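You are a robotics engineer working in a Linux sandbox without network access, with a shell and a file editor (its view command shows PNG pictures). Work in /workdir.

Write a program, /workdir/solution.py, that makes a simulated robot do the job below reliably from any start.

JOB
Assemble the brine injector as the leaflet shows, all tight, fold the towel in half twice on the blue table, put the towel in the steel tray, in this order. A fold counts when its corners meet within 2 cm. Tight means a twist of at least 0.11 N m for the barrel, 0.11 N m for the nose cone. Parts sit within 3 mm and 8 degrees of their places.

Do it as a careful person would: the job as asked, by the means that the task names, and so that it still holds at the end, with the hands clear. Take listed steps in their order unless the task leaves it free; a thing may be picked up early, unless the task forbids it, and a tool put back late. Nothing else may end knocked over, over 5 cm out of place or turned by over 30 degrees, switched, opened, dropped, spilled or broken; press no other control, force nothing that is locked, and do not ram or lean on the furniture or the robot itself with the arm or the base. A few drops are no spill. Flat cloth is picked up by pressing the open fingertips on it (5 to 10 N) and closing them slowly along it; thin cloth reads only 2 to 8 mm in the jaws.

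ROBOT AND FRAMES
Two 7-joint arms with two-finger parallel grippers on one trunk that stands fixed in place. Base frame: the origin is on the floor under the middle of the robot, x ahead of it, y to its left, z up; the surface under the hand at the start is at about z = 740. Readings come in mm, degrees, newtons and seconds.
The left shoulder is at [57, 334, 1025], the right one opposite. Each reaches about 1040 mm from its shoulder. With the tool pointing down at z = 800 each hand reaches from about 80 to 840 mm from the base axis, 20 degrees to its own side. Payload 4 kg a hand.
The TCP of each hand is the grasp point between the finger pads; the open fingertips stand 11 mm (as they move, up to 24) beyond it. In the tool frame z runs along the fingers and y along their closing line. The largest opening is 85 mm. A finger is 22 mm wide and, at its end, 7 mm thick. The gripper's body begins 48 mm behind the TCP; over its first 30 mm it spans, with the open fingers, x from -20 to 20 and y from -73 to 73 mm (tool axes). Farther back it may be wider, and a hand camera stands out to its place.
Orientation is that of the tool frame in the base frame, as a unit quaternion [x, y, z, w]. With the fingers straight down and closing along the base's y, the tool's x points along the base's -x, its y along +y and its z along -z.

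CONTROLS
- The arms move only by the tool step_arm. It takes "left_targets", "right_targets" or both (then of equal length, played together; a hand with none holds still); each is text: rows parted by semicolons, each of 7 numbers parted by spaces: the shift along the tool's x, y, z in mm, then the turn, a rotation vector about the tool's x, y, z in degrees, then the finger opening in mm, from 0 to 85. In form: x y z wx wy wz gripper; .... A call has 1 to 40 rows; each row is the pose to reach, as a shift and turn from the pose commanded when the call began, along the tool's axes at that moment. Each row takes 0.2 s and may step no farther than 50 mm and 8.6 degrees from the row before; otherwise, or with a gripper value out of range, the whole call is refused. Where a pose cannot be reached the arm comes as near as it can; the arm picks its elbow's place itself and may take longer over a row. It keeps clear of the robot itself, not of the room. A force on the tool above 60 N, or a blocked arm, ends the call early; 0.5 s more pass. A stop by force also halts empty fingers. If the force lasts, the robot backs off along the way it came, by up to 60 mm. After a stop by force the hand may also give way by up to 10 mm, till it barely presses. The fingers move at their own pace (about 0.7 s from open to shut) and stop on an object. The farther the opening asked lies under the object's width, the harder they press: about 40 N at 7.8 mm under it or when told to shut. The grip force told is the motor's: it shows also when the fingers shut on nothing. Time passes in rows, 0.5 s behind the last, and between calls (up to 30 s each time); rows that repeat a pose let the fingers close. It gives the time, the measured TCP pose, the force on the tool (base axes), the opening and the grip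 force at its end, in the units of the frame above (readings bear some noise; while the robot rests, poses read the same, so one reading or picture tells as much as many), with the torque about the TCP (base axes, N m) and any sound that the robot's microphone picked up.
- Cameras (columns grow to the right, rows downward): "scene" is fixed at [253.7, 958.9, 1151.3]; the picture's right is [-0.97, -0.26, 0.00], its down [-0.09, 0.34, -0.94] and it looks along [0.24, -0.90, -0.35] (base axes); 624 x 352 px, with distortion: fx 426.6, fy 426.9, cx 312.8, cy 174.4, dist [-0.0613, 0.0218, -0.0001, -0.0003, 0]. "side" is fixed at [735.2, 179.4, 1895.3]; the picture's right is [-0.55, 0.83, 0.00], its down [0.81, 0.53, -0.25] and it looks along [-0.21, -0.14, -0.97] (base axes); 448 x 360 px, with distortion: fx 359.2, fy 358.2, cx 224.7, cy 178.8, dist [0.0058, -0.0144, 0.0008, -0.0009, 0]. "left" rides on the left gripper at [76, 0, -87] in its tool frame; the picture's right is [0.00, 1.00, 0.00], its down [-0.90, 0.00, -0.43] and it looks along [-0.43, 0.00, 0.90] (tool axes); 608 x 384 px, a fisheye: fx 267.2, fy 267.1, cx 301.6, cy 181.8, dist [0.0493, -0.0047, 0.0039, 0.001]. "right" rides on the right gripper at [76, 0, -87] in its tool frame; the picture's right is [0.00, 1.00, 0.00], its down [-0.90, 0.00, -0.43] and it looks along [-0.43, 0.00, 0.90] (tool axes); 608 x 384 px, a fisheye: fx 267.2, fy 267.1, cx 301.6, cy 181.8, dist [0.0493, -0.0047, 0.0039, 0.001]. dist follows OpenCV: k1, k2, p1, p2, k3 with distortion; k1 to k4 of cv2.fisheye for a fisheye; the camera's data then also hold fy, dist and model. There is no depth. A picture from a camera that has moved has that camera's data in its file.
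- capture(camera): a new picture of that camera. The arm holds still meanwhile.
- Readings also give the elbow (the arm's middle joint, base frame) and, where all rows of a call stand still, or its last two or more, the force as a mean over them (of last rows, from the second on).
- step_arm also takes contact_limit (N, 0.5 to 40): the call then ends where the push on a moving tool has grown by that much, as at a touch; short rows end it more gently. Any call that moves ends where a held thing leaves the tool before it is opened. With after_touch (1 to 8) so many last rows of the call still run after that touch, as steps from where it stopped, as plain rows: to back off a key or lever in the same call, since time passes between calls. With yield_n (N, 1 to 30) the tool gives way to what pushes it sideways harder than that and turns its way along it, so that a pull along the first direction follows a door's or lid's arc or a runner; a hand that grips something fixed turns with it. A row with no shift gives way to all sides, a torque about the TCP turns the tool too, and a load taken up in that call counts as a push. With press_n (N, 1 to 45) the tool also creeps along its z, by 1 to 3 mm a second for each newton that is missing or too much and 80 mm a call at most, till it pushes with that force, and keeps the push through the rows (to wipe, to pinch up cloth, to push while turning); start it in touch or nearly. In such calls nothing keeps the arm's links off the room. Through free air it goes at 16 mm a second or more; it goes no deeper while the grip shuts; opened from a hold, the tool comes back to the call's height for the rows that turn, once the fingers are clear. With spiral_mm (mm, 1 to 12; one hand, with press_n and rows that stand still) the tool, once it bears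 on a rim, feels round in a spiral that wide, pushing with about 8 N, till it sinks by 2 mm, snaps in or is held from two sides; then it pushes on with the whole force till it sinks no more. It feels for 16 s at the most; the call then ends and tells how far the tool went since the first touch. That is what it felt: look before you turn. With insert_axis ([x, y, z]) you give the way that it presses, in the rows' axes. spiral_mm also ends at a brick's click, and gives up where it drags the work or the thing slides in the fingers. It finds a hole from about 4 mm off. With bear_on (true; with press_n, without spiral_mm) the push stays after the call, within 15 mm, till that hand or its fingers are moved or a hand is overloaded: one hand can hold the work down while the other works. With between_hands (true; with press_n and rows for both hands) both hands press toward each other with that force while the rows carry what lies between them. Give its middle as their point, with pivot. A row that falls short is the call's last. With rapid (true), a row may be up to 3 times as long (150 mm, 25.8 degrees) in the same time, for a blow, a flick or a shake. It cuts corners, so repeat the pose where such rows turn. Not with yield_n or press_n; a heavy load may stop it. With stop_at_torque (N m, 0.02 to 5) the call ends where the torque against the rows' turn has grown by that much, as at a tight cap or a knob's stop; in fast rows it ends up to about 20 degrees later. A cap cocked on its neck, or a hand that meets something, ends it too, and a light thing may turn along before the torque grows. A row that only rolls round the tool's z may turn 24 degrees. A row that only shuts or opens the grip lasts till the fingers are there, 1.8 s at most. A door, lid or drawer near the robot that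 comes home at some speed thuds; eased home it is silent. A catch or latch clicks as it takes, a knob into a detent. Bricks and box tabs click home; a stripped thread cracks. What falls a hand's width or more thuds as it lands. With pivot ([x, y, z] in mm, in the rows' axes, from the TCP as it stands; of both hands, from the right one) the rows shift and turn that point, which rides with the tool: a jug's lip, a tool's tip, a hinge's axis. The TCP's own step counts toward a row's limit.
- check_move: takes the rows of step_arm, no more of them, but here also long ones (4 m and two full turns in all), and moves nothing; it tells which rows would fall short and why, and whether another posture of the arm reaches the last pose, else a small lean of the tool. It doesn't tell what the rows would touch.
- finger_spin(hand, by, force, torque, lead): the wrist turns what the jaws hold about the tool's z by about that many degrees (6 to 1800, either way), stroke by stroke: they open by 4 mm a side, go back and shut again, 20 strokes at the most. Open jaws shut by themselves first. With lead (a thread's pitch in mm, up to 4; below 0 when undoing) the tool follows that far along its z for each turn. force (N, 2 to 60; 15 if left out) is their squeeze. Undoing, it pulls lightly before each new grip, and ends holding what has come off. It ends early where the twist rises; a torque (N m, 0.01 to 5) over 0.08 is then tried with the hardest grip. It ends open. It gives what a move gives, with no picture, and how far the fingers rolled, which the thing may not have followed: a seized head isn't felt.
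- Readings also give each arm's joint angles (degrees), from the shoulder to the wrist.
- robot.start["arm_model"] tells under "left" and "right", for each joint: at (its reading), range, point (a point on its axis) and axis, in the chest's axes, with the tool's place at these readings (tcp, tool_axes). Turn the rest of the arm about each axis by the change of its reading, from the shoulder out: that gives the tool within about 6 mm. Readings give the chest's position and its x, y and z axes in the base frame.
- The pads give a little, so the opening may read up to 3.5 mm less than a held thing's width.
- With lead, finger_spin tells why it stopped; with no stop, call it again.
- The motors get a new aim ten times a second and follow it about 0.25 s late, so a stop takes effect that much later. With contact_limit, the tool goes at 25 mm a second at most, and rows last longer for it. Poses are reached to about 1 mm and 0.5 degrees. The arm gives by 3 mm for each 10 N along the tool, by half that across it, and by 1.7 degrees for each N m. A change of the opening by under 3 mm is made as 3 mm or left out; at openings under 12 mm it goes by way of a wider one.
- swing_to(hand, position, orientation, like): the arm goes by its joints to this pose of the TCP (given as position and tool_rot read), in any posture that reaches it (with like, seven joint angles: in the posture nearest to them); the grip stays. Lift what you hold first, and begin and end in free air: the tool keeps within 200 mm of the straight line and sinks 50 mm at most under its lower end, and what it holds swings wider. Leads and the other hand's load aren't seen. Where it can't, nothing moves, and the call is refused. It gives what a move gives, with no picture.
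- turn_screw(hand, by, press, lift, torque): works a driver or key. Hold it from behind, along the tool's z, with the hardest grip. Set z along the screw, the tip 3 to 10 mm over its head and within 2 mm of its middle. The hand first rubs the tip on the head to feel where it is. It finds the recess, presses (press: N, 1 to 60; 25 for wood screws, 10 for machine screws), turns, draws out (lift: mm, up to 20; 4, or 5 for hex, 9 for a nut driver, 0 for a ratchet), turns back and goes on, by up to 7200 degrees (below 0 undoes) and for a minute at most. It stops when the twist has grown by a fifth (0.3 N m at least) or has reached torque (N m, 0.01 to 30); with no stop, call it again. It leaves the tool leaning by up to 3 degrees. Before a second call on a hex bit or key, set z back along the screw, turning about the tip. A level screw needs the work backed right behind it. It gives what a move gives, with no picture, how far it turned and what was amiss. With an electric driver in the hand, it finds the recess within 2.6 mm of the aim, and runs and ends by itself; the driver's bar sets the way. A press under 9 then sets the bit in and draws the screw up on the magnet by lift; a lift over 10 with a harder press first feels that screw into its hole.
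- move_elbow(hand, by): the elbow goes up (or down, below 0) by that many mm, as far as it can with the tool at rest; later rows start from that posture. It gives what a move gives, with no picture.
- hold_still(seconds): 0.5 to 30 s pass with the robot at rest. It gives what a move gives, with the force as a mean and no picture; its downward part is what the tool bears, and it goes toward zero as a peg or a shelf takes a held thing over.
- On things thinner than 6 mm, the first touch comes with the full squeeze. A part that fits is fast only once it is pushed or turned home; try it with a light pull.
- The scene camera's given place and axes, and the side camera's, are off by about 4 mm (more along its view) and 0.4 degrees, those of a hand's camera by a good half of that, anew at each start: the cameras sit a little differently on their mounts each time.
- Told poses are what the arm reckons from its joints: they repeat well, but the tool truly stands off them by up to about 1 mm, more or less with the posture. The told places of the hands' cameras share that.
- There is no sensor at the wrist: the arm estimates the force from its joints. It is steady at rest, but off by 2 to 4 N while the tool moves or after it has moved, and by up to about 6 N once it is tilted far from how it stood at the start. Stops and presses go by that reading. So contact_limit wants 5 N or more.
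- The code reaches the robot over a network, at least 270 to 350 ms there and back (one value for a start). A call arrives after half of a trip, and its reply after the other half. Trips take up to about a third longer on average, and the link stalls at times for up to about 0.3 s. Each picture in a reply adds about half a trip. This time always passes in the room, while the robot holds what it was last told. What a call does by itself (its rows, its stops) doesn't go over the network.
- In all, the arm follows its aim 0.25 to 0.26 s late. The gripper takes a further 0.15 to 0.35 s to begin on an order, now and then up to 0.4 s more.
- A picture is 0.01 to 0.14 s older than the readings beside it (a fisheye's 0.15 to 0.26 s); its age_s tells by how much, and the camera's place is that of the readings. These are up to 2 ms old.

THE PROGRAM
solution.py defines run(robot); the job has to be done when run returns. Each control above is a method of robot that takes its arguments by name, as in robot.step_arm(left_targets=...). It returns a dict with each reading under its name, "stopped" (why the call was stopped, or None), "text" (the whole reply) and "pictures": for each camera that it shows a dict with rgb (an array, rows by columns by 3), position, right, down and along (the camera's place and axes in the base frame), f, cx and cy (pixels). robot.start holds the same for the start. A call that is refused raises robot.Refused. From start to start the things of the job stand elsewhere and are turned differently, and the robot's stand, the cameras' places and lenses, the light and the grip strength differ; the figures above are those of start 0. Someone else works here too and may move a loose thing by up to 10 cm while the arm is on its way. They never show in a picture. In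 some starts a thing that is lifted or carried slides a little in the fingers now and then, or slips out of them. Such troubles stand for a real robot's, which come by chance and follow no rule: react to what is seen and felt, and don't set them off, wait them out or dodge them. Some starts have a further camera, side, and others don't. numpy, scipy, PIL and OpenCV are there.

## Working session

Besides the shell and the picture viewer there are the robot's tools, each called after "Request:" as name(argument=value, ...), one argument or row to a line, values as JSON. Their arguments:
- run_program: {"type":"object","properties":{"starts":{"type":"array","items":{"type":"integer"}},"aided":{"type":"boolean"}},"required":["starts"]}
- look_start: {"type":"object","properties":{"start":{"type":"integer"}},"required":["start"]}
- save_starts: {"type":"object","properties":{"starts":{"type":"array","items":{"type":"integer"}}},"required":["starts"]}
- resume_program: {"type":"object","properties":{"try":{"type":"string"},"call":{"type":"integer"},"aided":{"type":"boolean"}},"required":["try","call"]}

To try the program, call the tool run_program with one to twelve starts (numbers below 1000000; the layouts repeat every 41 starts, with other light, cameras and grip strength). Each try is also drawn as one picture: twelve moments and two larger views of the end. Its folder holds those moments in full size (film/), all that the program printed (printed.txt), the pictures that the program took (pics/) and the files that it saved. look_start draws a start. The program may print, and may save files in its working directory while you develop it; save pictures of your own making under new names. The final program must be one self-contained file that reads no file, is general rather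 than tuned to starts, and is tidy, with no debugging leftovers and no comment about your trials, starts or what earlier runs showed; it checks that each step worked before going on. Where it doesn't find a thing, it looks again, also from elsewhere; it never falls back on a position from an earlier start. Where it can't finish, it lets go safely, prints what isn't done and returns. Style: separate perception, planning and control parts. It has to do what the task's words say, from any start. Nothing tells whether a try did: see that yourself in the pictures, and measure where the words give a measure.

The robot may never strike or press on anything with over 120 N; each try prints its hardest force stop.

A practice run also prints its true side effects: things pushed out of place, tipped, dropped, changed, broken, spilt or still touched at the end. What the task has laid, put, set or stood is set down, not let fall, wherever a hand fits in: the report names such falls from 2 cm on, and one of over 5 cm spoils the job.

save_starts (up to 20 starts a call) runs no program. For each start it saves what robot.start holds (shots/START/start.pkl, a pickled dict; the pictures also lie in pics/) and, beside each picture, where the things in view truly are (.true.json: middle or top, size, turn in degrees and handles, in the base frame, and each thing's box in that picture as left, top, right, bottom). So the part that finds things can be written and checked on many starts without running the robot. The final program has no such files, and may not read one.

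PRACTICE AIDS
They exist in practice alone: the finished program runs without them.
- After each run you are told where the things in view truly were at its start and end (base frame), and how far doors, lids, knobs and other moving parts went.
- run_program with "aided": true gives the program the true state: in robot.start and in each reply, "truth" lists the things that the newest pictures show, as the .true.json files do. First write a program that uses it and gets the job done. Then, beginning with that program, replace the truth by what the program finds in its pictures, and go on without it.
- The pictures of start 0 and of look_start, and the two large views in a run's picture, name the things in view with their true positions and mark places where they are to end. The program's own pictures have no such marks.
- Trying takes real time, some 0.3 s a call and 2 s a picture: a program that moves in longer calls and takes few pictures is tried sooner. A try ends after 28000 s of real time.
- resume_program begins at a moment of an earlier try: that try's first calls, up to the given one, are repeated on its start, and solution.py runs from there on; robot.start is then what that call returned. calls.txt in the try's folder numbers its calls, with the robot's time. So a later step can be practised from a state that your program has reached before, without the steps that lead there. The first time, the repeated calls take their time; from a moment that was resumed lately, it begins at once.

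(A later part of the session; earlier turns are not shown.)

```bash
cd /workdir; cat src/k_assembly.py src/l_towel.py src/m_job.py
```

```text
# ---------------------------------------------------------------------------
# Control: the injector
# ---------------------------------------------------------------------------

class Assembly:
    """Builds the injector part by part. The left hand works; the right one lends its camera."""

    HOVER = 9.0  # over its mouth, where a held part is looked at
    TORQUE, LEAD = 0.2, 1.5

    def __init__(self, rig, scout):
        self.rig, self.scout, self.things = rig, scout, rig.things
        self.hand, self.helper = rig.arms
        self.loose = list(PARTS)

    def run(self):
        for part in PARTS:
            if level_under(self.things[part.name].middle, self.things) > TABLE_Z + 11:
                self.persist(part, "aside")
        for part in PARTS:
            self.persist(part, "seat")
            self.loose.remove(part)

    def persist(self, part, aim):
        """Move things till this part has been put on its seat, or aside."""
        for _ in range(10):
            try:
                step = self.approach(part, aim == "seat")
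                self.carry_out(step)
                if (step.part, step.kind) == (part, aim):
                    return
            except Trouble as trouble:
                if any(arm.load for arm in self.rig.arms):
                    raise
                print(f"At the {part.name}: {trouble}")
        raise Failure(f"the {part.name} could not be fitted")

    def reach(self, arm, stop, opening, ahead):
        """Go to a (pose, joints); the helper gives way where it has to, its camera still turned to the stand."""
        poses, costs = self.rig.aside(self.rig.other(arm), stop[0].p)
        if arm is self.hand:
            places = lattice((-60, -120), (-300, -380, -460), (210, 280), (-75, -90, -105, -120))
            poses = [Pose(self.things["stand"].pose.p + place[:3], down(place[3], -65)) for place in places] + poses
            costs = np.append(np.abs(places - places[1]).sum(1) / 150, costs + 5)
        self.rig.lead(arm, [stop], opening, (poses, costs), ahead, stay=True)

    def next_step(self, part, final):
        for missing in self.loose:
            if missing.name not in self.things:
                self.scout.hunt(missing, self.hand.pose.p)
        for arm in self.rig.arms:
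            step = plan_step(self.rig.planner, arm, part, self.loose, final and arm is self.hand)
            if step:
                return step
        first = self.scout.close_look(self.hand, part, self.hand.pose)
        self.scout.confirm(part, [first, self.scout.close_look(self.hand, part, self.hand.pose)])
        raise Trouble(f"no hand can get at the {part.name}")

    def approach(self, part, final):
        """Plan the next step, and bring the hand in front of what it is to move, as just seen."""
        near_views = {}
        for _ in range(6):
            step = self.next_step(part, final)
            if step.part not in near_views:
                near_views[step.part] = self.scout.close_look(step.arm, step.part, step.pick.back)
            self.reach(step.arm, step.pick.stops[1], step.pick.opening, step.pick.stops)
            if not self.scout.confirm(step.part, [near_views[step.part], self.rig.look(step.arm)]):
                del near_views[step.part]
                continue
            planned, step.pick.part = step.pick.part, matched(step.part, step.pick.part, self.things[step.part.name].pose)
            middles = [pose @ step.part.shape.middle for pose in (planned, step.pick.part)]
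            if norm(middles[1] - middles[0]) < 3.5 and planned.gap(step.pick.part)[1] < 7:
                return step
        raise Trouble(f"the {part.name} does not stay in its place")

    def carry_out(self, step):
        if step.kind == "push":
            return self.push_along(step)
        self.take(step)
        try:
            return self.fit(step.part, step.place) if step.kind == "seat" else self.set_down(step, step.place)
        except Trouble:
            if step.arm.load:
                rest = self.access_now(step.arm, step.pick.hold, rest_station(self.rig.planner, step.arm, step.part))
                self.set_down(step, rest or step.pick)
            raise

    def push_along(self, step):
        rig, arm, shift = self.rig, step.arm, step.place.part.p - step.pick.part.p
        if rig.creep(arm, step.pick.tool) and norm(arm.pose.p - step.pick.tool.p) > 3:
            rig.line(arm, step.pick.back, step=10)
            raise Trouble(f"the fingers did not get behind the {step.part.name}")
        rig.feel(arm, arm.pose.shifted(shift + 4 * unit(shift)), 2.5, 12)
        self.things[step.part.name] = step.part.at(step.place.part)
        clear = arm.pose.shifted(-3 * unit(shift))
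        rig.line(arm, clear, clear.shifted(step.place.lift * Z), step=10)

    def take(self, step):
        rig, arm, pick = self.rig, step.arm, step.pick
        if norm(arm.pose.p - pick.back.p) > 2:
            rig.line(arm, pick.back, rest=0)
        if not rig.creep(arm, pick.tool) or norm(arm.pose.p - pick.tool.p) < 3:
            rig.set_opening(arm, 0)
            if -4 < arm.width - pick.hold.width < 3:
                del self.things[step.part.name]
                arm.load = step.part.at(pick.hold.tool.inverse())
                rig.line(arm, arm.pose.shifted(pick.lift * Z), step=8, rest=0)
                return
        self.release(arm, pick)
        raise Trouble(f"the hand got no hold of the {step.part.name}")

    def release(self, arm, access):
        arm.load = None
        self.rig.set_opening(arm, access.opening, 4)
        self.rig.line(arm, arm.pose @ Pose(-access.hold.backoff * Z), step=10)

    def set_down(self, step, place):
        self.reach(step.arm, place.stops[2], 0, place.stops)
        self.rig.creep(step.arm, place.tool.shifted(-5 * Z), 12)
        self.things[step.part.name] = step.part.at(place.part)
        self.release(step.arm, place)

    @staticmethod
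    def access_now(arm, hold, station):
        """The access to a station with the hold that the hand truly has, or None."""
        accesses, _ = plan_transfer([dataclasses.replace(hold, tool=arm.load.pose.inverse())], [station])
        return accesses and accesses[0]

    def watch_places(self, part, place, variety):
        """Poses from which the helper sees a part enter, square to the working hand's view."""
        held = place.part.shifted((part.depth + self.HOVER) * Z)
        tool = held @ place.hold.tool
        places = lattice((235, 275, 320), range(-150, -29, 15), (-85, -72, -60))
        poses = [viewpoint(held.p, distance, down(*angles), 15) for distance, *angles in places]
        points = np.concatenate([held @ part.shape.samples(15)[::3], held.p + 4 * Lathe.CIRCLE[::6]])
        screens = [Body(hand_shape(place.hold.width), tool), self.things["stand"], self.things["leaflet"]]
        own = unit((tool @ CAMERA.p - held.p) * [1, 1, 0])
        costs = [6 * unseen(points, pose, screens) + 1.5 * (unit((pose.p - held.p) * [1, 1, 0]) @ own) ** 2 for pose in poses]
        return poses, costs + places @ vec(1 / 50, 0, 1 / 30) + variety * self.rig.chance.random(len(poses))

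    def stand_views(self, part, hiding=()):
        return StandViews([self.rig.look(arm) for arm in self.rig.arms], self.things, part.bearer, hiding)

    def fit(self, part, place):
        """Put the held part on its seat and make it fast."""
        rig, hand = self.rig, self.hand
        for attempt in range(4):
            rig.lead(hand, place.stops[2:], 0, self.watch_places(part, place, attempt), place.stops)
            mouth, clicks = self.line_up(part, place), rig.clicks
            if mouth is None:
                place = self.access_now(hand, place.hold, seat_station(rig.planner, hand, part))
                if place is None:
                    raise Trouble(f"the {part.name} has slid too far in the fingers")
            elif self.insert(part, mouth):
                break
        else:
            raise Trouble(f"the {part.name} does not go on")
        if part.joint == "push":
            self.press_home(part, clicks)
        self.release(hand, place)
        seat = mouth.shifted((part.seat - part.entry) * Z)
        if part.joint == "screw":
            self.screw(part, seat)
        self.check(part, seat)

    def bring(self, pose, step, limit=6.0):
        """Move the held part to a pose; tells whether something was touched on the way."""
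        return self.rig.feel(self.hand, pose @ self.hand.load.pose.inverse(), step, limit)

    def line_up(self, part, place):
        """Bring the held part close over what takes it. Returns the pose in which it enters, or None if it has slid."""
        hand, mouth = self.hand, place.part.shifted(part.depth * Z)
        for _ in range(3):
            if self.bring(mouth.shifted(self.HOVER * Z), 5, 8):
                self.rig.line(hand, hand.pose.shifted(self.HOVER * Z))
            seen = self.stand_views(part)
            held, support = seen.held(part, hand.pose @ hand.load.pose, hand.pose)
            if support < 0.3:
                raise Trouble(f"the {part.name} is not to be seen in the fingers")
            hand.load, mouth = part.at(hand.pose.inverse() @ held.pose), Pose(seen.mouth(part), mouth.R)
            if max(place.hold.tool.gap(hand.load.pose.inverse())) > 5:
                return None
            if norm((mouth.p - held.pose.p)[:2]) < 2.5 and mouth.gap(held.pose)[1] < 2.5:
                break
        return mouth

    def insert(self, part, mouth):
        """Lower the held part through its mouth on to its seat; tells whether it got there. If not, it is lifted out."""
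        rig, hand, leeway = self.rig, self.hand, 12 if part.slide else 4.5

        def height():
            return (hand.pose @ hand.load.pose).p[2] - mouth.p[2]

        for level, step in ((5.5, 1.5), (2.5, 1.5), (-5, 1), (8 - part.depth, 4), (-part.depth - 6 * (not part.slide), 1.2)):
            if level > height() - 1 or not self.bring(mouth.shifted(level * Z), step, 5.5 + step / 2):
                continue
            caught = height()
            if caught > leeway - part.depth:
                rig.play({hand: [(hand.pose, 0)] * 2}, press_n=8, spiral_mm=3.5, insert_axis=(-hand.pose.R[2]).tolist())
                mouth = Pose(vec(*(hand.pose @ hand.load.pose).p[:2], mouth.p[2]), mouth.R)
            if height() < leeway - part.depth:
                return True
            if height() > caught - 2:
                break
        if part.slide and height() < leeway - part.depth:
            return True
        rig.line(hand, hand.pose.shifted((self.HOVER - height()) * Z), step=5)
        return False

    def press_home(self, part, clicks):
        """Press the held part ever harder till it clicks."""
        for force in (18, 28, 38):
            if self.rig.clicks > clicks:
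                return
            self.rig.feel(self.hand, self.hand.pose.shifted(-(3 + force / 3) * Z), 1.2, force)
        if self.rig.clicks == clicks:
            print(f"The {part.name} was pressed with {force} N, but no click was heard")

    def screw(self, part, seat):
        """Take a part that sits on its thread from above, and turn it till it is tight."""
        rig, hand = self.rig, self.hand
        self.things[part.name] = part.at(seat.shifted(2 * Z))
        holds = [hold for hold in holds_of(part) if hold.slant == (0, 0) and abs(hold.tool.p[0]) < 1]
        accesses, _ = plan_transfer(holds, [Station(rig.planner, hand, part, likenesses(part, self.things[part.name].pose, False), 10)])
        if accesses is None:
            raise Trouble(f"the hand can't get over the {part.name}")
        access, turned = accesses[0], 0.0
        rolls = [(access.tool @ Pose(np.zeros(3), turn(Z, roll)), access.joints[0]) for roll in range(0, 360, 45)]
        rig.lead(hand, access.stops[1:2], access.opening, self.watch_places(part, access, 0), rolls, stay=True)
        rig.creep(hand, access.tool)
        for _ in range(6):
            stopped = self.spin(720, self.TORQUE)
            turned += abs(rig.reply["fingers rolled"])
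            if stopped and turned < 300:
                self.spin(-turned - 120, 0.5)
                turned = 0.0
            elif stopped and abs(rig.reply["fingers rolled"]) < 20:
                break
        rig.line(hand, hand.pose.shifted(access.hold.backoff * Z), step=10)
        if not stopped or not turned:
            raise Trouble(f"the {part.name} does not come tight")
        del self.things[part.name]

    def spin(self, angle, torque):
        """Turn what lies between the fingers; tells whether the twist rose to this torque."""
        stopped = self.rig.call("finger_spin", hand=self.hand.name, by=angle, force=15, torque=torque, lead=math.copysign(self.LEAD, angle))
        self.hand.opening = min(self.hand.width, 85)
        return "twist" in str(stopped)

    def check(self, part, seat):
        """See where the part has come to rest. One that has clicked or come tight needs no further proof."""
        body, support = self.stand_views(part, [part.at(seat)]).seated(part, seat)
        if support > 0.3 or part.joint != "loose":
            self.things[part.name] = part.at(body.pose if support > 0.3 else seat)
        if part.joint == "loose" and (support <= 0.3 or body.pose.p[2] > seat.p[2] + 3):
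            raise Trouble(f"the {part.name} is not on its seat")


# ---------------------------------------------------------------------------
# Control: the towel
# ---------------------------------------------------------------------------

class TowelWork:
    """Spreads, folds and stows the towel, all by one means: pinch it up, let it hang, and draw it out flat."""

    PINCHES = {0: (40, 7), 1: (40, 9), 2: (40, 9)}  # opening and press, by the number of folds made

    def __init__(self, rig, scout):
        self.rig, self.scout, self.floor = rig, scout, Floor(rig.things)
        self.spot = rig.things["towel"].pose.p
        self.folds, self.spine, self.wary, self.long = 0, X, True, 0

    def run(self):
        for attempt in range(16):
            try:
                if self.advance(max(attempt - 3 - self.folds, 0)):
                    return
            except Trouble as trouble:
                print(f"At the towel: {trouble}")
                self.rig.let_go()
        raise Failure("the towel could not be folded and stowed")

    def advance(self, variety):
        """Look at the towel and do what it needs next; tells whether nothing was left to do."""
        things = self.rig.things
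        if self.folds == 2:
            self.scout.find_again("tray", find_tray)
        outline = self.inspect()
        if self.folds and not outline.shows_folds(self.folds):
            self.folds = 0
        if self.folds == 2 and outline.lies_in(things["tray"]):
            return True
        if self.folds == 2:
            options = stowings(things["tray"], outline, self.spine)
        elif self.folds == 1:
            options = second_folds(self.floor, outline, self.spine)
        else:
            options = first_folds(self.floor, outline) + spreadings(self.floor, outline)
        for option in options:
            option.cost += variety * self.rig.chance.random()
        done = self.handle(options, outline)
        self.folds += bool(done and done.folding)
        return False

    def inspect(self):
        """The towel's outline, seen from above."""
        rig = self.rig
        for distance in (350 if self.folds else 440, 440, 490, 540):
            angles = lattice(range(0, 360, 15), (-10, 0, 10, -25))
            poses = [viewpoint(self.spot, distance, down(bearing(self.spine) + 90 + yaw, pitch), 15) for yaw, pitch in angles]
            costs = np.abs(angles[:, 1] + 10) / 10 + np.abs(wrap(angles[:, 0], 90)) / 10 + np.abs(wrap(angles[:, 0], 180)) / 90 * self.long
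            rig.lead(rig.right, rig.choices(rig.right, poses, costs), 85, rig.aside(rig.left, self.spot))
            outline = Outline(rig.look(rig.right), rig.things, self.spot)
            rig.things["towel"] = outline.body(45) if outline.area else self.scout.hunt_towel()
            shift, self.spot = norm(rig.things["towel"].pose.p - self.spot), rig.things["towel"].pose.p
            if outline.area and (shift < 90 or outline.free.mean() > 0.95):
                return outline
        raise Trouble("the towel is not to be seen in full")

    def handle(self, options, outline):
        """Carry out the best of these options; returns it if the cloth was held to the end."""
        rig, (opening, press) = self.rig, self.PINCHES[self.folds]
        option, courses = plan_handling(rig.planner, options, opening)
        if courses is None:
            raise Trouble("the hands can't get at the towel")
        stages, arms = option.stages, [course.arm for course in courses]
        if len(courses) == 1:
            stops = list(zip(courses[0].way, courses[0].joints))
            rig.lead(arms[0], stops[:1], opening, rig.aside(rig.other(arms[0]), self.spot), stops[::3])
        elif not rig.travel_both({c.arm: (c.poses[0], c.joints[0]) for c in courses}, dict.fromkeys(arms, opening)):
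            raise Trouble("the arms are in each other's way")
        if self.wary and (outline.likeness_near(stages[0][-1].point, rig.look(arms[-1])) or 1) < 0.45:
            self.wary = False
            return None
        self.wary = True
        rig.follow({c.arm: [c.poses[1].shifted(9 * Z)] for c in courses}, step=15, rest=0)
        widths = [opening] * 8 + [*np.linspace(opening, 0, 8)[1:], 0]
        rig.play({c.arm: [(c.poses[1].shifted(9 * Z), width) for width in widths] for c in courses}, press_n=press)
        held = self.draw(courses, slice(2, 3), 12) and self.draw(courses, slice(3, 5), 25) and self.draw(courses, slice(5, -1), 18)
        if held:
            self.spot = vec(*np.mean([nip.point for nip in (*stages[-2], *stages[-1])], axis=0)[:2], TABLE_Z)
            self.spine, self.long = stages[-1][0].outward, 3 * (len(arms) == 1)
        else:
            rig.follow({arm: [arm.pose.shifted((TABLE_Z + 45 - arm.pose.p[2]) * Z)] for arm in arms}, step=20, contact_limit=8)
        rig.play({arm: [(arm.pose, width) for width in (16, 32)] for arm in arms})
        rig.follow({arm: [arm.pose @ Pose(-55 * Z)] for arm in arms}, step=12)
        return option if held else None

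    def draw(self, courses, stages, step):
        """Run through some stages; tells whether each hand still has the cloth."""
        stopped = self.rig.follow({course.arm: course.poses[stages] for course in courses}, step=step)
        return not stopped and min(course.arm.width for course in courses) > 0.9


# ---------------------------------------------------------------------------
# The job
# ---------------------------------------------------------------------------

def run(robot):
    rig = Rig(robot)
    scout = Scout(rig)
    undone = ["assemble the injector", "fold the towel twice and put it in the tray"]
    try:
        scout.survey()
        Assembly(rig, scout).run()
        undone.pop(0)
        TowelWork(rig, scout).run()
        print("The injector is assembled, and the folded towel lies in the tray.")
    except Exception as failure:
        print(f"Not done: {'; '.join(undone)} ({failure}).")
    rig.let_go()
```

```bash
cd /workdir; cat src/h_plan.py src/h_plan3.py
```

```text
# ---------------------------------------------------------------------------
# Planning: room for the arms
# ---------------------------------------------------------------------------

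@functools.lru_cache(maxsize=64)
def hand_balls(opening):
    """The hand as rows of (x, y, z, radius) in the tool frame."""
    half, tip = opening / 2, fingertip(opening)
    knuckle = np.linspace((16, -80), (half + 8, tip - 42), 4)
    coupler = np.linspace((half + 25, tip - 47), (57 + opening / 10, -68 - opening / 5), 3)
    side = np.concatenate([
        lattice((-11, -5.5, 0, 5.5, 11), (half, half + 6.8), [tip], [0]),
        lattice((-7.8, -2.6, 2.6, 7.8), [half + 3.4], tip - vec(4, 10, 17, 25, 33), [3.4]),
        lattice((-4, 4), [half + 7], tip - vec(11.5, 19, 27, 35), [5.5]),
        lattice((-6, 6), half + vec(9, 16, 25), [tip - 43], [8]),
        [(x, y, z, 6) for x in (-13, 0, 13) for y, z in knuckle],
        [(x, y, z, 9) for x in (-5, 5) for y, z in coupler],
        [(0, 10, -64, 16), (0, 24, -82, 21), (52, 27, -155, 22)]])
    middle = [(0, 0, -64, 16), (0, 0, -126, 43), (0, 0, -165, 42), (0, 0, -205, 48), (0, 0, -255, 48),
              (0, 0, -309, 52), (82, 0, -99, 26), (55, 0, -112, 18), (52, 0, -155, 22)]
    return np.concatenate([side, side * [1, -1, 1, 1], middle])


def placed(balls, p, R):
    """The balls at each of several poses."""
    centres = balls[:, :3] @ R.transpose(0, 2, 1) + p[:, None]
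    return np.concatenate([centres, np.broadcast_to(balls[:, 3:], centres.shape[:2] + (1,))], -1)


def placed_at(balls, poses):
    return placed(balls, np.array([pose.p for pose in poses]), np.array([pose.R for pose in poses]))


def link_balls(skeleton):
    """Upper arm and forearm as balls, for rows of (shoulder, elbow, wrist)."""
    shares = np.linspace(0.2, 1, 6)[:, None]
    centres = np.concatenate([skeleton[:, [i]] + shares * (skeleton[:, [i + 1]] - skeleton[:, [i]]) for i in (0, 1)], 1)
    return np.concatenate([centres, np.full(centres.shape[:2] + (1,), 58.0)], -1)


def gaps(balls, bodies, limit=50.0):
    """Each ball's distance from the nearest of the bodies, up to a limit."""
    x, y, z, radii = np.ascontiguousarray(balls.reshape(-1, 4).T)
    result, reach = np.full(len(radii), float(limit)), radii + limit
    for body in bodies:
        corners = body.pose @ body.shape.vertices
        near = np.flatnonzero(z - reach < corners[:, 2].max())
        for values, low, high in zip((x, y), corners.min(0), corners.max(0)):
            near = near[np.abs(values[near] - (low + high) / 2) < (high - low) / 2 + reach[near]]
        if len(near):
            distances = body.distance(np.stack([x[near], y[near], z[near]], -1)) - radii[near]
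            result[near] = np.minimum(result[near], distances)
    return result.reshape(balls.shape[:-1])


class Arm:
    """One arm as last read. Its load is a body in the tool frame; its mount corrects the camera's told pose."""

    def __init__(self, start, name):
        self.name, self.kinematics = name, Kinematics(start, name)
        self.opening, self.load, self.mount = 85.0, None, Pose(np.zeros(3))
        self.bound_for = []
        self.read(start)

    def read(self, reply):
        self.pose = Pose(reply[self.name + "_position"], Rotation.from_quat(reply[self.name + "_tool_rot"]).as_matrix())
        self.joints = np.array(reply[self.name + "_joint angles"], float)
        self.force = np.array(reply[self.name + "_ft_force"], float)
        self.width = float(reply[self.name + "_gripper_width"])

    @contextlib.contextmanager
    def imagined(self, pose, joints, bound_for=()):
        """Let the arm count as standing elsewhere for a while."""
        real, self.pose, self.joints, self.bound_for = (self.pose, self.joints, self.bound_for), pose, joints, bound_for
        try:
            yield
        finally:
            self.pose, self.joints, self.bound_for = real

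    def balls(self):
        """The hand and its load in the tool frame."""
        hand = hand_balls(self.width)
        if self.load is None:
            return hand
        points = self.load.pose @ self.load.shape.samples(14)
        return np.concatenate([hand, np.pad(points, ((0, 0), (0, 1)))])

    def bulk(self, poses, joints, opening):
        """The whole arm, coarsely, at each of these poses."""
        side = opening / 2
        hand = np.concatenate([hand_balls(opening)[-8:], lattice([0], (-1, 1), [0], [0]) * (side + 8) + (0, 0, 2, 22),
                               lattice([0], (-1, 1), (-70, -32), [30]) * (1, 28 + side / 3, 1, 1)])
        return np.concatenate([placed_at(hand, poses), link_balls(self.kinematics.forward(joints)[2])], 1)

    def claimed(self):
        """The room that the arm takes up where it is and where it is bound for."""
        return self.bulk(*zip((self.pose, self.joints), *self.bound_for), self.width).reshape(-1, 4)

    def sweep(self, start, end, step):
        """Tool positions, tool orientations and skeletons on the way through the joints between two (pose, joints)."""
        shares = spaced(0, 1, step / max(np.abs(end[1] - start[1]).max(), 16))[:, None]
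        p, R, skeleton = self.kinematics.forward(start[1] + shares * (end[1] - start[1]))
        errors = [rotvec(R[i].T @ stop[0].R) for i, stop in ((0, start), (-1, end))]
        return (p + (1 - shares) * (start[0].p - p[0]) + shares * (end[0].p - p[-1]),
                R @ from_rotvec((1 - shares) * errors[0] + shares * errors[1]), skeleton)


def apart(balls, others):
    """For each row of both, the least distance between two sets of balls."""
    distances = np.linalg.norm(balls[:, :, None, :3] - others[:, None, :, :3], axis=-1)
    return (distances - balls[:, :, None, 3] - others[:, None, :, 3]).min((1, 2))


class Planner:
    """Finds postures and ways for the arms among the things that are known."""

    MARGIN = 28.0

    def __init__(self, arms, things):
        self.arms, self.things = arms, things

    def obstacles(self, *ignoring):
        return [body for name, body in self.things.items() if name not in ("table top", *ignoring)]

    def room(self, arm, balls, *ignoring):
        """For each placing of the balls, their least distance from the things and from the other arm."""
        coarse = balls[:, (balls[0, :, 3] > 15) | (np.arange(balls.shape[1]) % 9 == 0)]
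        return np.min([gaps(balls, self.obstacles(*ignoring)).min(-1),
                       *(apart(coarse, other.claimed()[None]) for other in self.arms if other is not arm)], axis=0)

    def postures(self, arm, poses):
        """For each pose the best posture whose links stay clear, and its cost."""
        joints, cost = arm.kinematics.postures(poses)
        cost = cost + np.abs(joints - arm.joints).max(-1) / 200
        rows, order = np.arange(len(poses)), np.argsort(cost, axis=1)
        best, least = joints[rows, order[:, 0]], np.full(len(poses), np.inf)
        for rank in (0, 3, 6, 10, 15):
            pending = rows[np.isinf(least) & np.isfinite(cost[rows, order[:, rank]])]
            if len(pending):
                tried = joints[pending, order[pending, rank]]
                clear = self.room(arm, link_balls(arm.kinematics.forward(tried)[2])) > 15
                best[pending[clear]] = tried[clear]
                least[pending[clear]] = cost[pending[clear], order[pending[clear], rank]]
        return best, least

    def posture(self, arm, poses):
        """Joint angles for each of these neighbouring poses, all in one posture with the links clear, and its cost."""
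        joints, cost = arm.kinematics.postures(poses)
        cost = np.where(np.abs(np.diff(joints, axis=0)).max((0, 2)) < 60, cost.max(0), np.inf)
        for best in np.argsort(cost)[[0, 3, 6, 10, 15]]:
            if np.isfinite(cost[best]) and gaps(link_balls(arm.kinematics.forward(joints[:, best])[2]), self.obstacles()).min() > 15:
                return joints[:, best], float(cost[best])
        return None, np.inf

    def swing_is_clear(self, arm, start, end):
        """Whether the way through the joints between two (pose, joints) keeps the margin, bar at its ends."""
        p, R, skeleton = arm.sweep(start, end, 4)
        balls = np.concatenate([placed(arm.balls(), p, R), link_balls(skeleton)], 1)
        room = self.room(arm, balls)
        needed = np.full(len(room), self.MARGIN)
        for i in (0, -1):
            moved = np.linalg.norm(balls[:, :-12, :3] - balls[i, :-12, :3], axis=-1).max(1)
            needed = np.minimum(needed, room[i] - 2 + 0.15 * np.maximum(moved - 25, 0))
        return bool((room >= needed).all())

    def free_stops(self, arm, start, poses):
        """Those of the poses that lie in free air and that the arm can swing to in much the same posture."""
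        options, cost = arm.kinematics.postures(poses)
        change = np.abs(options - start[1]).max(-1)
        rows, best = np.arange(len(poses)), (cost + change / 8).argmin(1)
        usable = np.isfinite(cost[rows, best]) & (change[rows, best] < 75) & (self.room(arm, placed_at(arm.balls(), poses)) > 15)
        stops = [(poses[i], options[i, best[i]]) for i in rows[usable]]
        return [stop for stop in stops if self.swing_is_clear(arm, start, stop)]

    def ways_out(self, arm, start):
        """Ways from a (pose, joints) up into free air, as lists of such stops."""
        pose, shoulder = start[0], arm.kinematics.shoulder
        inward = unit((shoulder - pose.p) * [1, 1, 0])
        ways = (Z, Z + 0.6 * inward, Z - pose.R[:, 2] / 2, Z + 1.5 * inward, *(Z + turn(Z, a) @ inward for a in (-55, 55)))
        stops = self.free_stops(arm, start, [pose.shifted(lift * way) for lift in (50, 110, 180, 260) for way in ways])
        found = [[start]] + [[start, stop] for stop in stops]
        hubs = [Pose(vec(x, share * shoulder[1], z), pose.R) for x, z in ((380, 1170), (480, 1100)) for share in (0.3, 1.2)]
        highest = max(found, key=lambda way: way[-1][0].p[2])
        return found + [highest + [hub] for hub in self.free_stops(arm, highest[-1], hubs)]

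    def route(self, arm, goal, posture):
        """Stops (pose, joints) that lead to the goal, or None."""
        start, end = (arm.pose, arm.joints), (goal, posture)
        if self.swing_is_clear(arm, start, end):
            return self.split(arm, start, end)

        def length(pair):
            return sum(40 + norm(b[0].p - a[0].p) for a, b in itertools.pairwise(pair[0] + pair[1][::-1]))

        pairs = sorted(itertools.product(self.ways_out(arm, start), self.ways_out(arm, end)), key=length)
        for up, over in pairs[1:40] + pairs[40::5] + pairs[-12:]:
            if self.swing_is_clear(arm, up[-1], over[-1]):
                return [stop for leg in itertools.pairwise(up + over[::-1]) for stop in self.split(arm, *leg)]
        return None

    def split(self, arm, start, end):
        """Stops along a swing, so that no piece strays far from its straight line."""
        joints = np.linspace(start[1], end[1], 9)
        p, R, _ = arm.kinematics.forward(joints)
        stray = np.linalg.norm(p - np.linspace(p[0], p[-1], 9), axis=1).max()
        if stray < 150 and p[:, 2].min() > min(p[0, 2], p[-1, 2]) - 35:
            return [end]
        middle = (Pose(p[4], R[4]), joints[4])
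        return self.split(arm, start, middle) + self.split(arm, middle, end)

    def rows_for(self, arm, stops):
        """The way through these stops as (pose, joints) a row apart, or None where elbow or wrist have to be led."""
        rows = []
        for start, end in itertools.pairwise([(arm.pose, arm.joints), *stops]):
            p, R, skeleton = arm.sweep(start, end, 2)
            flips = start[1][1] < 0 or start[1][5] * end[1][5] < 200
            if flips or gaps(link_balls(skeleton[::3])[:, :-2], self.obstacles(), 60).min() < 60:
                return None
            poses = [Pose(*pair) for pair in zip(p, R)]
            progress = np.cumsum([0] + [max(a.gap(b) / vec(47, 8.2)) + 1e-6 for a, b in itertools.pairwise(poses)])
            for place in np.interp(spaced(0, progress[-1], 1)[1:], progress, np.arange(len(poses))):
                i = min(int(place), len(poses) - 2)
                rows.append((poses[i].towards(poses[i + 1], place - i), start[1] + place / (len(poses) - 1) * (end[1] - start[1])))
        return rows

    def rows_for_both(self, goals):
        """Rows that take both arms to their (pose, joints) at the same time, or None."""
        tracks = {}
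        for arm, goal in goals.items():
            stops = Planner([arm], self.things).route(arm, *goal)
            tracks[arm] = stops and self.rows_for(arm, stops)
        if not all(tracks.values()):
            return None
        for delays in ((0, 0), (0, 5), (5, 0), (0, 12), (12, 0)):
            rows = {arm: [(arm.pose, arm.joints)] * (1 + delay) + track for delay, (arm, track) in zip(delays, tracks.items())}
            rows = {arm: track + track[-1:] * (max(map(len, rows.values())) - len(track)) for arm, track in rows.items()}
            room = apart(*(arm.bulk(*zip(*track), arm.width) for arm, track in rows.items()))
            if room.min() > min(self.MARGIN, room[0] - 3, room[-1] - 3):
                return {arm: track[1:] for arm, track in rows.items()}
        return None

    def choices(self, arm, poses, costs=0.0, margin=15.0):
        """The cheapest few of these poses that the arm can take and that differ from each other, as (pose, joints)."""
        joints, cost = self.postures(arm, poses)
        room = self.room(arm, placed_at(arm.balls(), poses))
        cost = np.where(room > margin, cost + costs + np.maximum(1 - room / 40, 0), np.inf)
        chosen = []
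        while len(chosen) < 4 and np.isfinite(cost.min()):
            chosen.append((poses[cost.argmin()], joints[cost.argmin()]))
            cost[[max(chosen[-1][0].gap(pose)) < 40 for pose in poses]] = np.inf
        return chosen


def viewpoint(target, distance, R, above=8.0):
    """The tool pose, turned as R, whose camera has the target so many degrees above the middle of its picture."""
    return Pose(target - distance * (R @ CAMERA.R @ turn(X, above) @ Z) - R @ CAMERA.p, R)


def unseen(points, pose, bodies):
    """The share of the points that these bodies hide from the camera of a hand at this pose."""
    return hidden(points, pose @ CAMERA.p, bodies).mean()


def through(poses, counts):
    """Poses on the straight lines between these, so many on each."""
    return [a.towards(b, (i + 1) / count) for (a, b), count in zip(itertools.pairwise(poses), counts) for i in range(count)]


def paces(paths, step, turn_by):
    """How many steps each leg takes where several paths are run in the same time."""
    needs = [[max(a.gap(b) / vec(step, turn_by)) for a, b in itertools.pairwise(path)] for path in paths]
    return np.maximum(np.ceil(np.max(needs, axis=0)), 1).astype(int)


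# ---------------------------------------------------------------------------
# Planning: how to handle the towel
# ---------------------------------------------------------------------------

INSET, ASIDE = 28.0, 22.0  # of a nip from the cloth's edges, along and across the closing line
FULL_SPAN = TOWEL_SIDE - 2 * ASIDE - 4
SLIP = 50.0  # how far the cloth is dragged as it is laid
LAST_LEAN = 25.0


@dataclasses.dataclass
class Nip:
    """Where the fingertips hold the cloth. They close along the outward direction; the hand leans that way."""

    point: np.ndarray
    outward: np.ndarray
    lean: float = 0.0

    def tool(self, side, pitch):
        R = turn(np.cross(Z, self.outward), self.lean) @ down(bearing(self.outward) + 90 * side, pitch)
        return Pose(self.point - fingertip(0) * R[:, 2] + 11 * abs(math.sin(math.radians(pitch))) * Z, R)


def abreast(middle, outward, span, lean=0.0, count=2):
    """Nips side by side, from the right to the left of the outward direction."""
    return [Nip(middle + k * span * np.cross(Z, outward), outward, lean) for k in ((-0.5, 0.5) if count == 2 else (0,))]


@dataclasses.dataclass
class Handling:
    """The stages, each a list of nips, through which the cloth is taken."""

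    stages: list
    cost: float
    folding: bool = False


@dataclasses.dataclass
class Course:
    """One hand's share in handling the cloth: a pose above the first nip, one for each stage, and one drawn back."""

    arm: Arm
    poses: list
    way: list  # the same in shorter steps, each with its joint angles and the room that the arm takes up
    joints: np.ndarray
    cost: float
    bulk: np.ndarray


def courses_for(planner, arm, nips, opening, counts):
    """The ways in which one arm can pinch the cloth at the first of these nips and take it through the others."""
    courses, rise = [], level_under(nips[0].point, planner.things) - TABLE_Z
    nips = [Nip(nips[0].point + (rise + 6 * (rise > 0)) * Z, nips[0].outward), *nips[1:]]
    for side, pitch in itertools.product((1, -1), (0, 14, -14, 26)):
        poses = [nip.tool(side, pitch) for nip in nips]
        poses = [poses[0].shifted(70 * Z), *poses, poses[-1] @ Pose(-55 * Z)]
        way = [poses[0], *through(poses, counts)]
        joints, strain = planner.posture(arm, way)
        if joints is None:
            continue
        balls = [placed_at(hand_balls(width), part) for width, part in ((opening, way[:counts[0] + 1]), (20, way[counts[0]:]))]
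        room = min(gaps(b, planner.obstacles("table", "towel"), 25).min() for b in balls)
        if room > 5:
            cost = strain + abs(pitch) / 14 + 4 * shortfall(room, 25) + np.abs(joints[0] - arm.joints).max() / 150
            courses.append(Course(arm, poses, way, joints, cost, arm.bulk(way, joints, 20)))
    return courses


def plan_handling(planner, options, opening):
    """The cheapest of these handlings that the arms can do, and its courses, one for each nip."""
    best, least, patience = (None, None), np.inf, 10
    for option in sorted(options, key=lambda option: option.cost):
        patience -= least < np.inf
        if option.cost >= least - 2 or not patience:
            break
        hands = list(zip(*option.stages))
        counts = [2, *paces([[nip.tool(1, 0) for nip in nips] for nips in hands], 60, 20), 1]
        for arms in itertools.permutations(planner.arms, len(hands)):
            for courses in itertools.product(*(courses_for(planner, *pair, opening, counts) for pair in zip(arms, hands))):
                total = option.cost + sum(course.cost for course in courses)
                if total < least and len(courses) == 2:
                    room = apart(courses[0].bulk, courses[1].bulk).min()
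                    total += 4 * shortfall(room, 45) if room > 12 else np.inf
                if total < least:
                    best, least = (option, courses), total
    return best


class Floor:
    """How unwelcome the towel is at each spot of the table's front part."""

    STEP = 6.0

    def __init__(self, things):
        self.table, self.stand = things["table top"].pose, things["stand"].pose.p
        self.spots = np.stack(np.meshgrid(*(np.arange(*ends, self.STEP) for ends in ((-480, 300), (-600, 500))), [0], indexing="ij"), -1)[:, :, 0]
        self.cost = 0.7 * shortfall(np.maximum(self.spots[..., 0] + 375, 0), 50)
        for name, weight, margin in (("stand", 6, 45), ("leaflet", 2, 40), ("tray", 1, 20), ("board", 1, 20)):
            if name in things:
                corners = self.table.inverse() @ (things[name].pose @ things[name].shape.vertices) - self.spots[0, 0]
                free = cv2.fillConvexPoly(np.ones(self.cost.shape, np.uint8), cv2.convexHull(np.int32(corners[:, 1::-1] / self.STEP)), 0)
                self.cost += weight * shortfall(self.STEP * cv2.distanceTransform(free, cv2.DIST_L2, 5), margin)
        self.home = np.zeros(3)
        self.place = functools.cache(self.place)
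        self.home = self.place(0, 340, 340, 0)[0]

    def place(self, yaw, length, width, pull=1.0):
        """The middle of the best place for a rectangle that runs this way, and its cost."""
        way = heading(yaw)
        offsets = lattice(*[np.arange(-42, 43) * self.STEP] * 2, [0]) @ self.table.R.T
        inside = (np.abs(offsets @ way) < length / 2) & (np.abs(offsets @ np.cross(Z, way)) < width / 2)
        cost = cv2.filter2D(self.cost, -1, np.float64(inside.reshape(85, 85)), borderType=cv2.BORDER_REPLICATE) * self.STEP ** 2 / 2500
        cost += pull * (np.linalg.norm(self.table @ self.spots - self.home, axis=-1) / 100) ** 2
        cost += (np.maximum((self.table @ self.spots)[..., 0] + offsets[inside, 0].max() - 660, 0) / 50) ** 2
        cost[(self.spots[..., 0] > -80) | (np.abs(self.spots[..., 1]) > 200)] = np.inf
        best = np.unravel_index(cost.argmin(), cost.shape)
        return self.table @ self.spots[best], float(cost[best])


def hem_nip(outline, index):
    """The nip inside a point of the outline."""
    _, along = outline.side(outline.stretch(index, 1, -15, 15))
    outward = np.cross(along, Z)
    return Nip(vec(*outline.points[index, :2], TABLE_Z) - INSET * outward, outward)


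def corner_nip(corner, hem):
    """The nip at a corner that closes across one of its hems (0 or 1)."""
    outward = np.cross(corner.sides[hem], Z) * (1, -1)[hem]
    return Nip(vec(*corner.point[:2], TABLE_Z) + ASIDE * corner.sides[hem] + INSET * corner.sides[1 - hem], outward)


def hang_and_draw(nips, span, drop, way, end, lean, clearance, last_lean):
    """The stages of lifting the cloth by these nips till it hangs free (by drop), then drawing it out this way to the end."""
    outward = nips[0].outward if len(nips) == 1 else unit(np.cross(nips[1].point - nips[0].point, Z))
    middle, top = np.mean([nip.point for nip in nips], axis=0), end - (drop + SLIP) * way + drop * Z
    early = min(max(drop - 170, 0) / 180, 0.5)
    hanging = middle + early * (top - middle) * [1, 1, 0] + ((1 - early / 4) * drop + clearance) * Z
    stages = [(hanging, turn(Z, early * wrap(bearing(way) - bearing(outward))) @ outward, 0), (top + clearance * Z, way, lean),
              (top + 15 * Z, way, lean), (top + SLIP * way - 22 * Z, way, lean), (end + 10 * Z, way, last_lean)]
    return [nips, [Nip(nip.point + 40 * Z, nip.outward) for nip in nips],
            *(abreast(point, direction, span, leaning, len(nips)) for point, direction, leaning in stages)]


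def layings(floor, nips, span, drop, width, cost=0.0):
    """Options for laying the cloth out anew on the table."""
    options = []
    for way in map(heading, range(0, 360, 30)):
        middle, crowding = floor.place(bearing(way), 20 * round(drop / 20) + 80, width)
        for lean in (0, 30, 55)[:1 + (drop > 200) + (drop > 300)]:
            stages = hang_and_draw(nips, span, drop, way, middle + way * (drop / 2 + 8), lean, 15 if drop > 200 else 30, LAST_LEAN)
            track = np.array([[nip.point for nip in stage] for stage in stages])
            track = np.linspace(track[:-1], track[1:], 5)
            swing = angle_between(sum(nip.outward for nip in nips), way)
            nearness = shortfall(np.linalg.norm((track - floor.stand)[..., :2], axis=-1).min() - 60, 80)
            askew = abs(way[0] * way[1]) * (8 if width > 300 and drop > 200 else 2)
            options.append(Handling(stages, cost + crowding + askew + swing / 60 + lean / 60 + 10 * nearness))
    return options


def spreadings(floor, outline):
    """Options for getting the towel flatter: two hands on a long stretch of hem, else one on a corner."""
    options = []
    for hem in outline.hems():
        first, second = (corner_nip(corner, i) if corner else hem_nip(outline, hem.indices[index])
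                         for i, (corner, index) in enumerate(zip(hem.ends, (14, -15))))
        span = FULL_SPAN if all(hem.ends) else min(max(0.97 * norm(second.point - first.point), 0.83 * (hem.length - 42)), FULL_SPAN)
        if span > (80 if any(hem.ends) else 130):
            cost = 15 + (FULL_SPAN - span) / 18 + 2.5 * hem.ends.count(None)
            options += layings(floor, [first, second], span, math.hypot(262, FULL_SPAN - span), 330, cost)
    tips = [(bend.point, -unit(bend.sides.sum(0)), 1 - bend.score) for bend in outline.bends[:4]]
    middle = outline.points.mean(0)
    farthest = outline.points[(np.linalg.norm(outline.points - middle, axis=1) * outline.free).argmax()]
    for point, outward, doubt in [*tips, (farthest, unit(farthest - middle), 1.0)]:
        options += layings(floor, [Nip(vec(*point[:2], TABLE_Z) - 38 * outward, outward)], 0, 385, 220, 31 + 20 * doubt)
    return options


def halvings(floor, right, left, span, width):
    """Options for folding the cloth along the line through two nips, by lifting it there and laying it down doubled."""
    return [dataclasses.replace(option, folding=True)
            for nips in ([right, left], [Nip(nip.point, -nip.outward) for nip in (left, right)]) for option in layings(floor, nips, span, TOWEL_SIDE / 2 - 20, width)]


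def first_folds(floor, outline):
    options = []
    for (p, a), (q, b) in itertools.combinations(outline.hem_middles(), 2):
        across = unit(q - p)
        if 262 < norm(q - p) < 320 and a @ b < -0.9 and abs((q - p) @ unit(a - b)) < 22:
            nips = [Nip(vec(*point[:2], TABLE_Z), np.cross(across, Z)) for point in (p + ASIDE * across, q - ASIDE * across)]
            options += halvings(floor, *nips, FULL_SPAN, 330)
    return options


def edge_nips(outline, direction, span=0.0):
    """Nips at that edge of the folded towel which faces this way, and how far the cloth would hang from them."""
    pose, *sizes, _ = outline.rectangle()
    outward, size = max(((sign * pose.R[:, i], size) for i, size in enumerate(sizes) for sign in (1, -1)),
                        key=lambda side: side[0] @ direction)
    return abreast(pose.p + (size / 2 - INSET) * outward, outward, span, 0, 1 + (span > 0)), size - INSET - 15


def second_folds(floor, outline, spine):
    """Options for the second fold; the last resort is to lay the towel elsewhere by the spine of its first."""
    pose, _, width, _ = outline.rectangle()
    nips, drop = edge_nips(outline, spine, FULL_SPAN)
    return (halvings(floor, *abreast(pose.p, pose.R[:, 0], width - 2 * ASIDE), width - 2 * ASIDE - 2, 180)
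            + layings(floor, nips, FULL_SPAN, drop, 330, 25))


def stowings(tray, outline, spine):
    """Options for drawing the folded towel into the tray by the spine of its last fold."""
    nips, drop = edge_nips(outline, spine)
    ways = [(sign * tray.pose.R[:, i], reach, 3.0 * i) for i, reach in enumerate((58, 52)) for sign in (1, -1)]
    return [Handling(hang_and_draw(nips, 0, drop, way, tray.pose.p + reach * way + 5 * Z, 0, 55, 8),
                     cost + angle_between(nips[0].outward, way) / 60) for way, reach, cost in ways]
```

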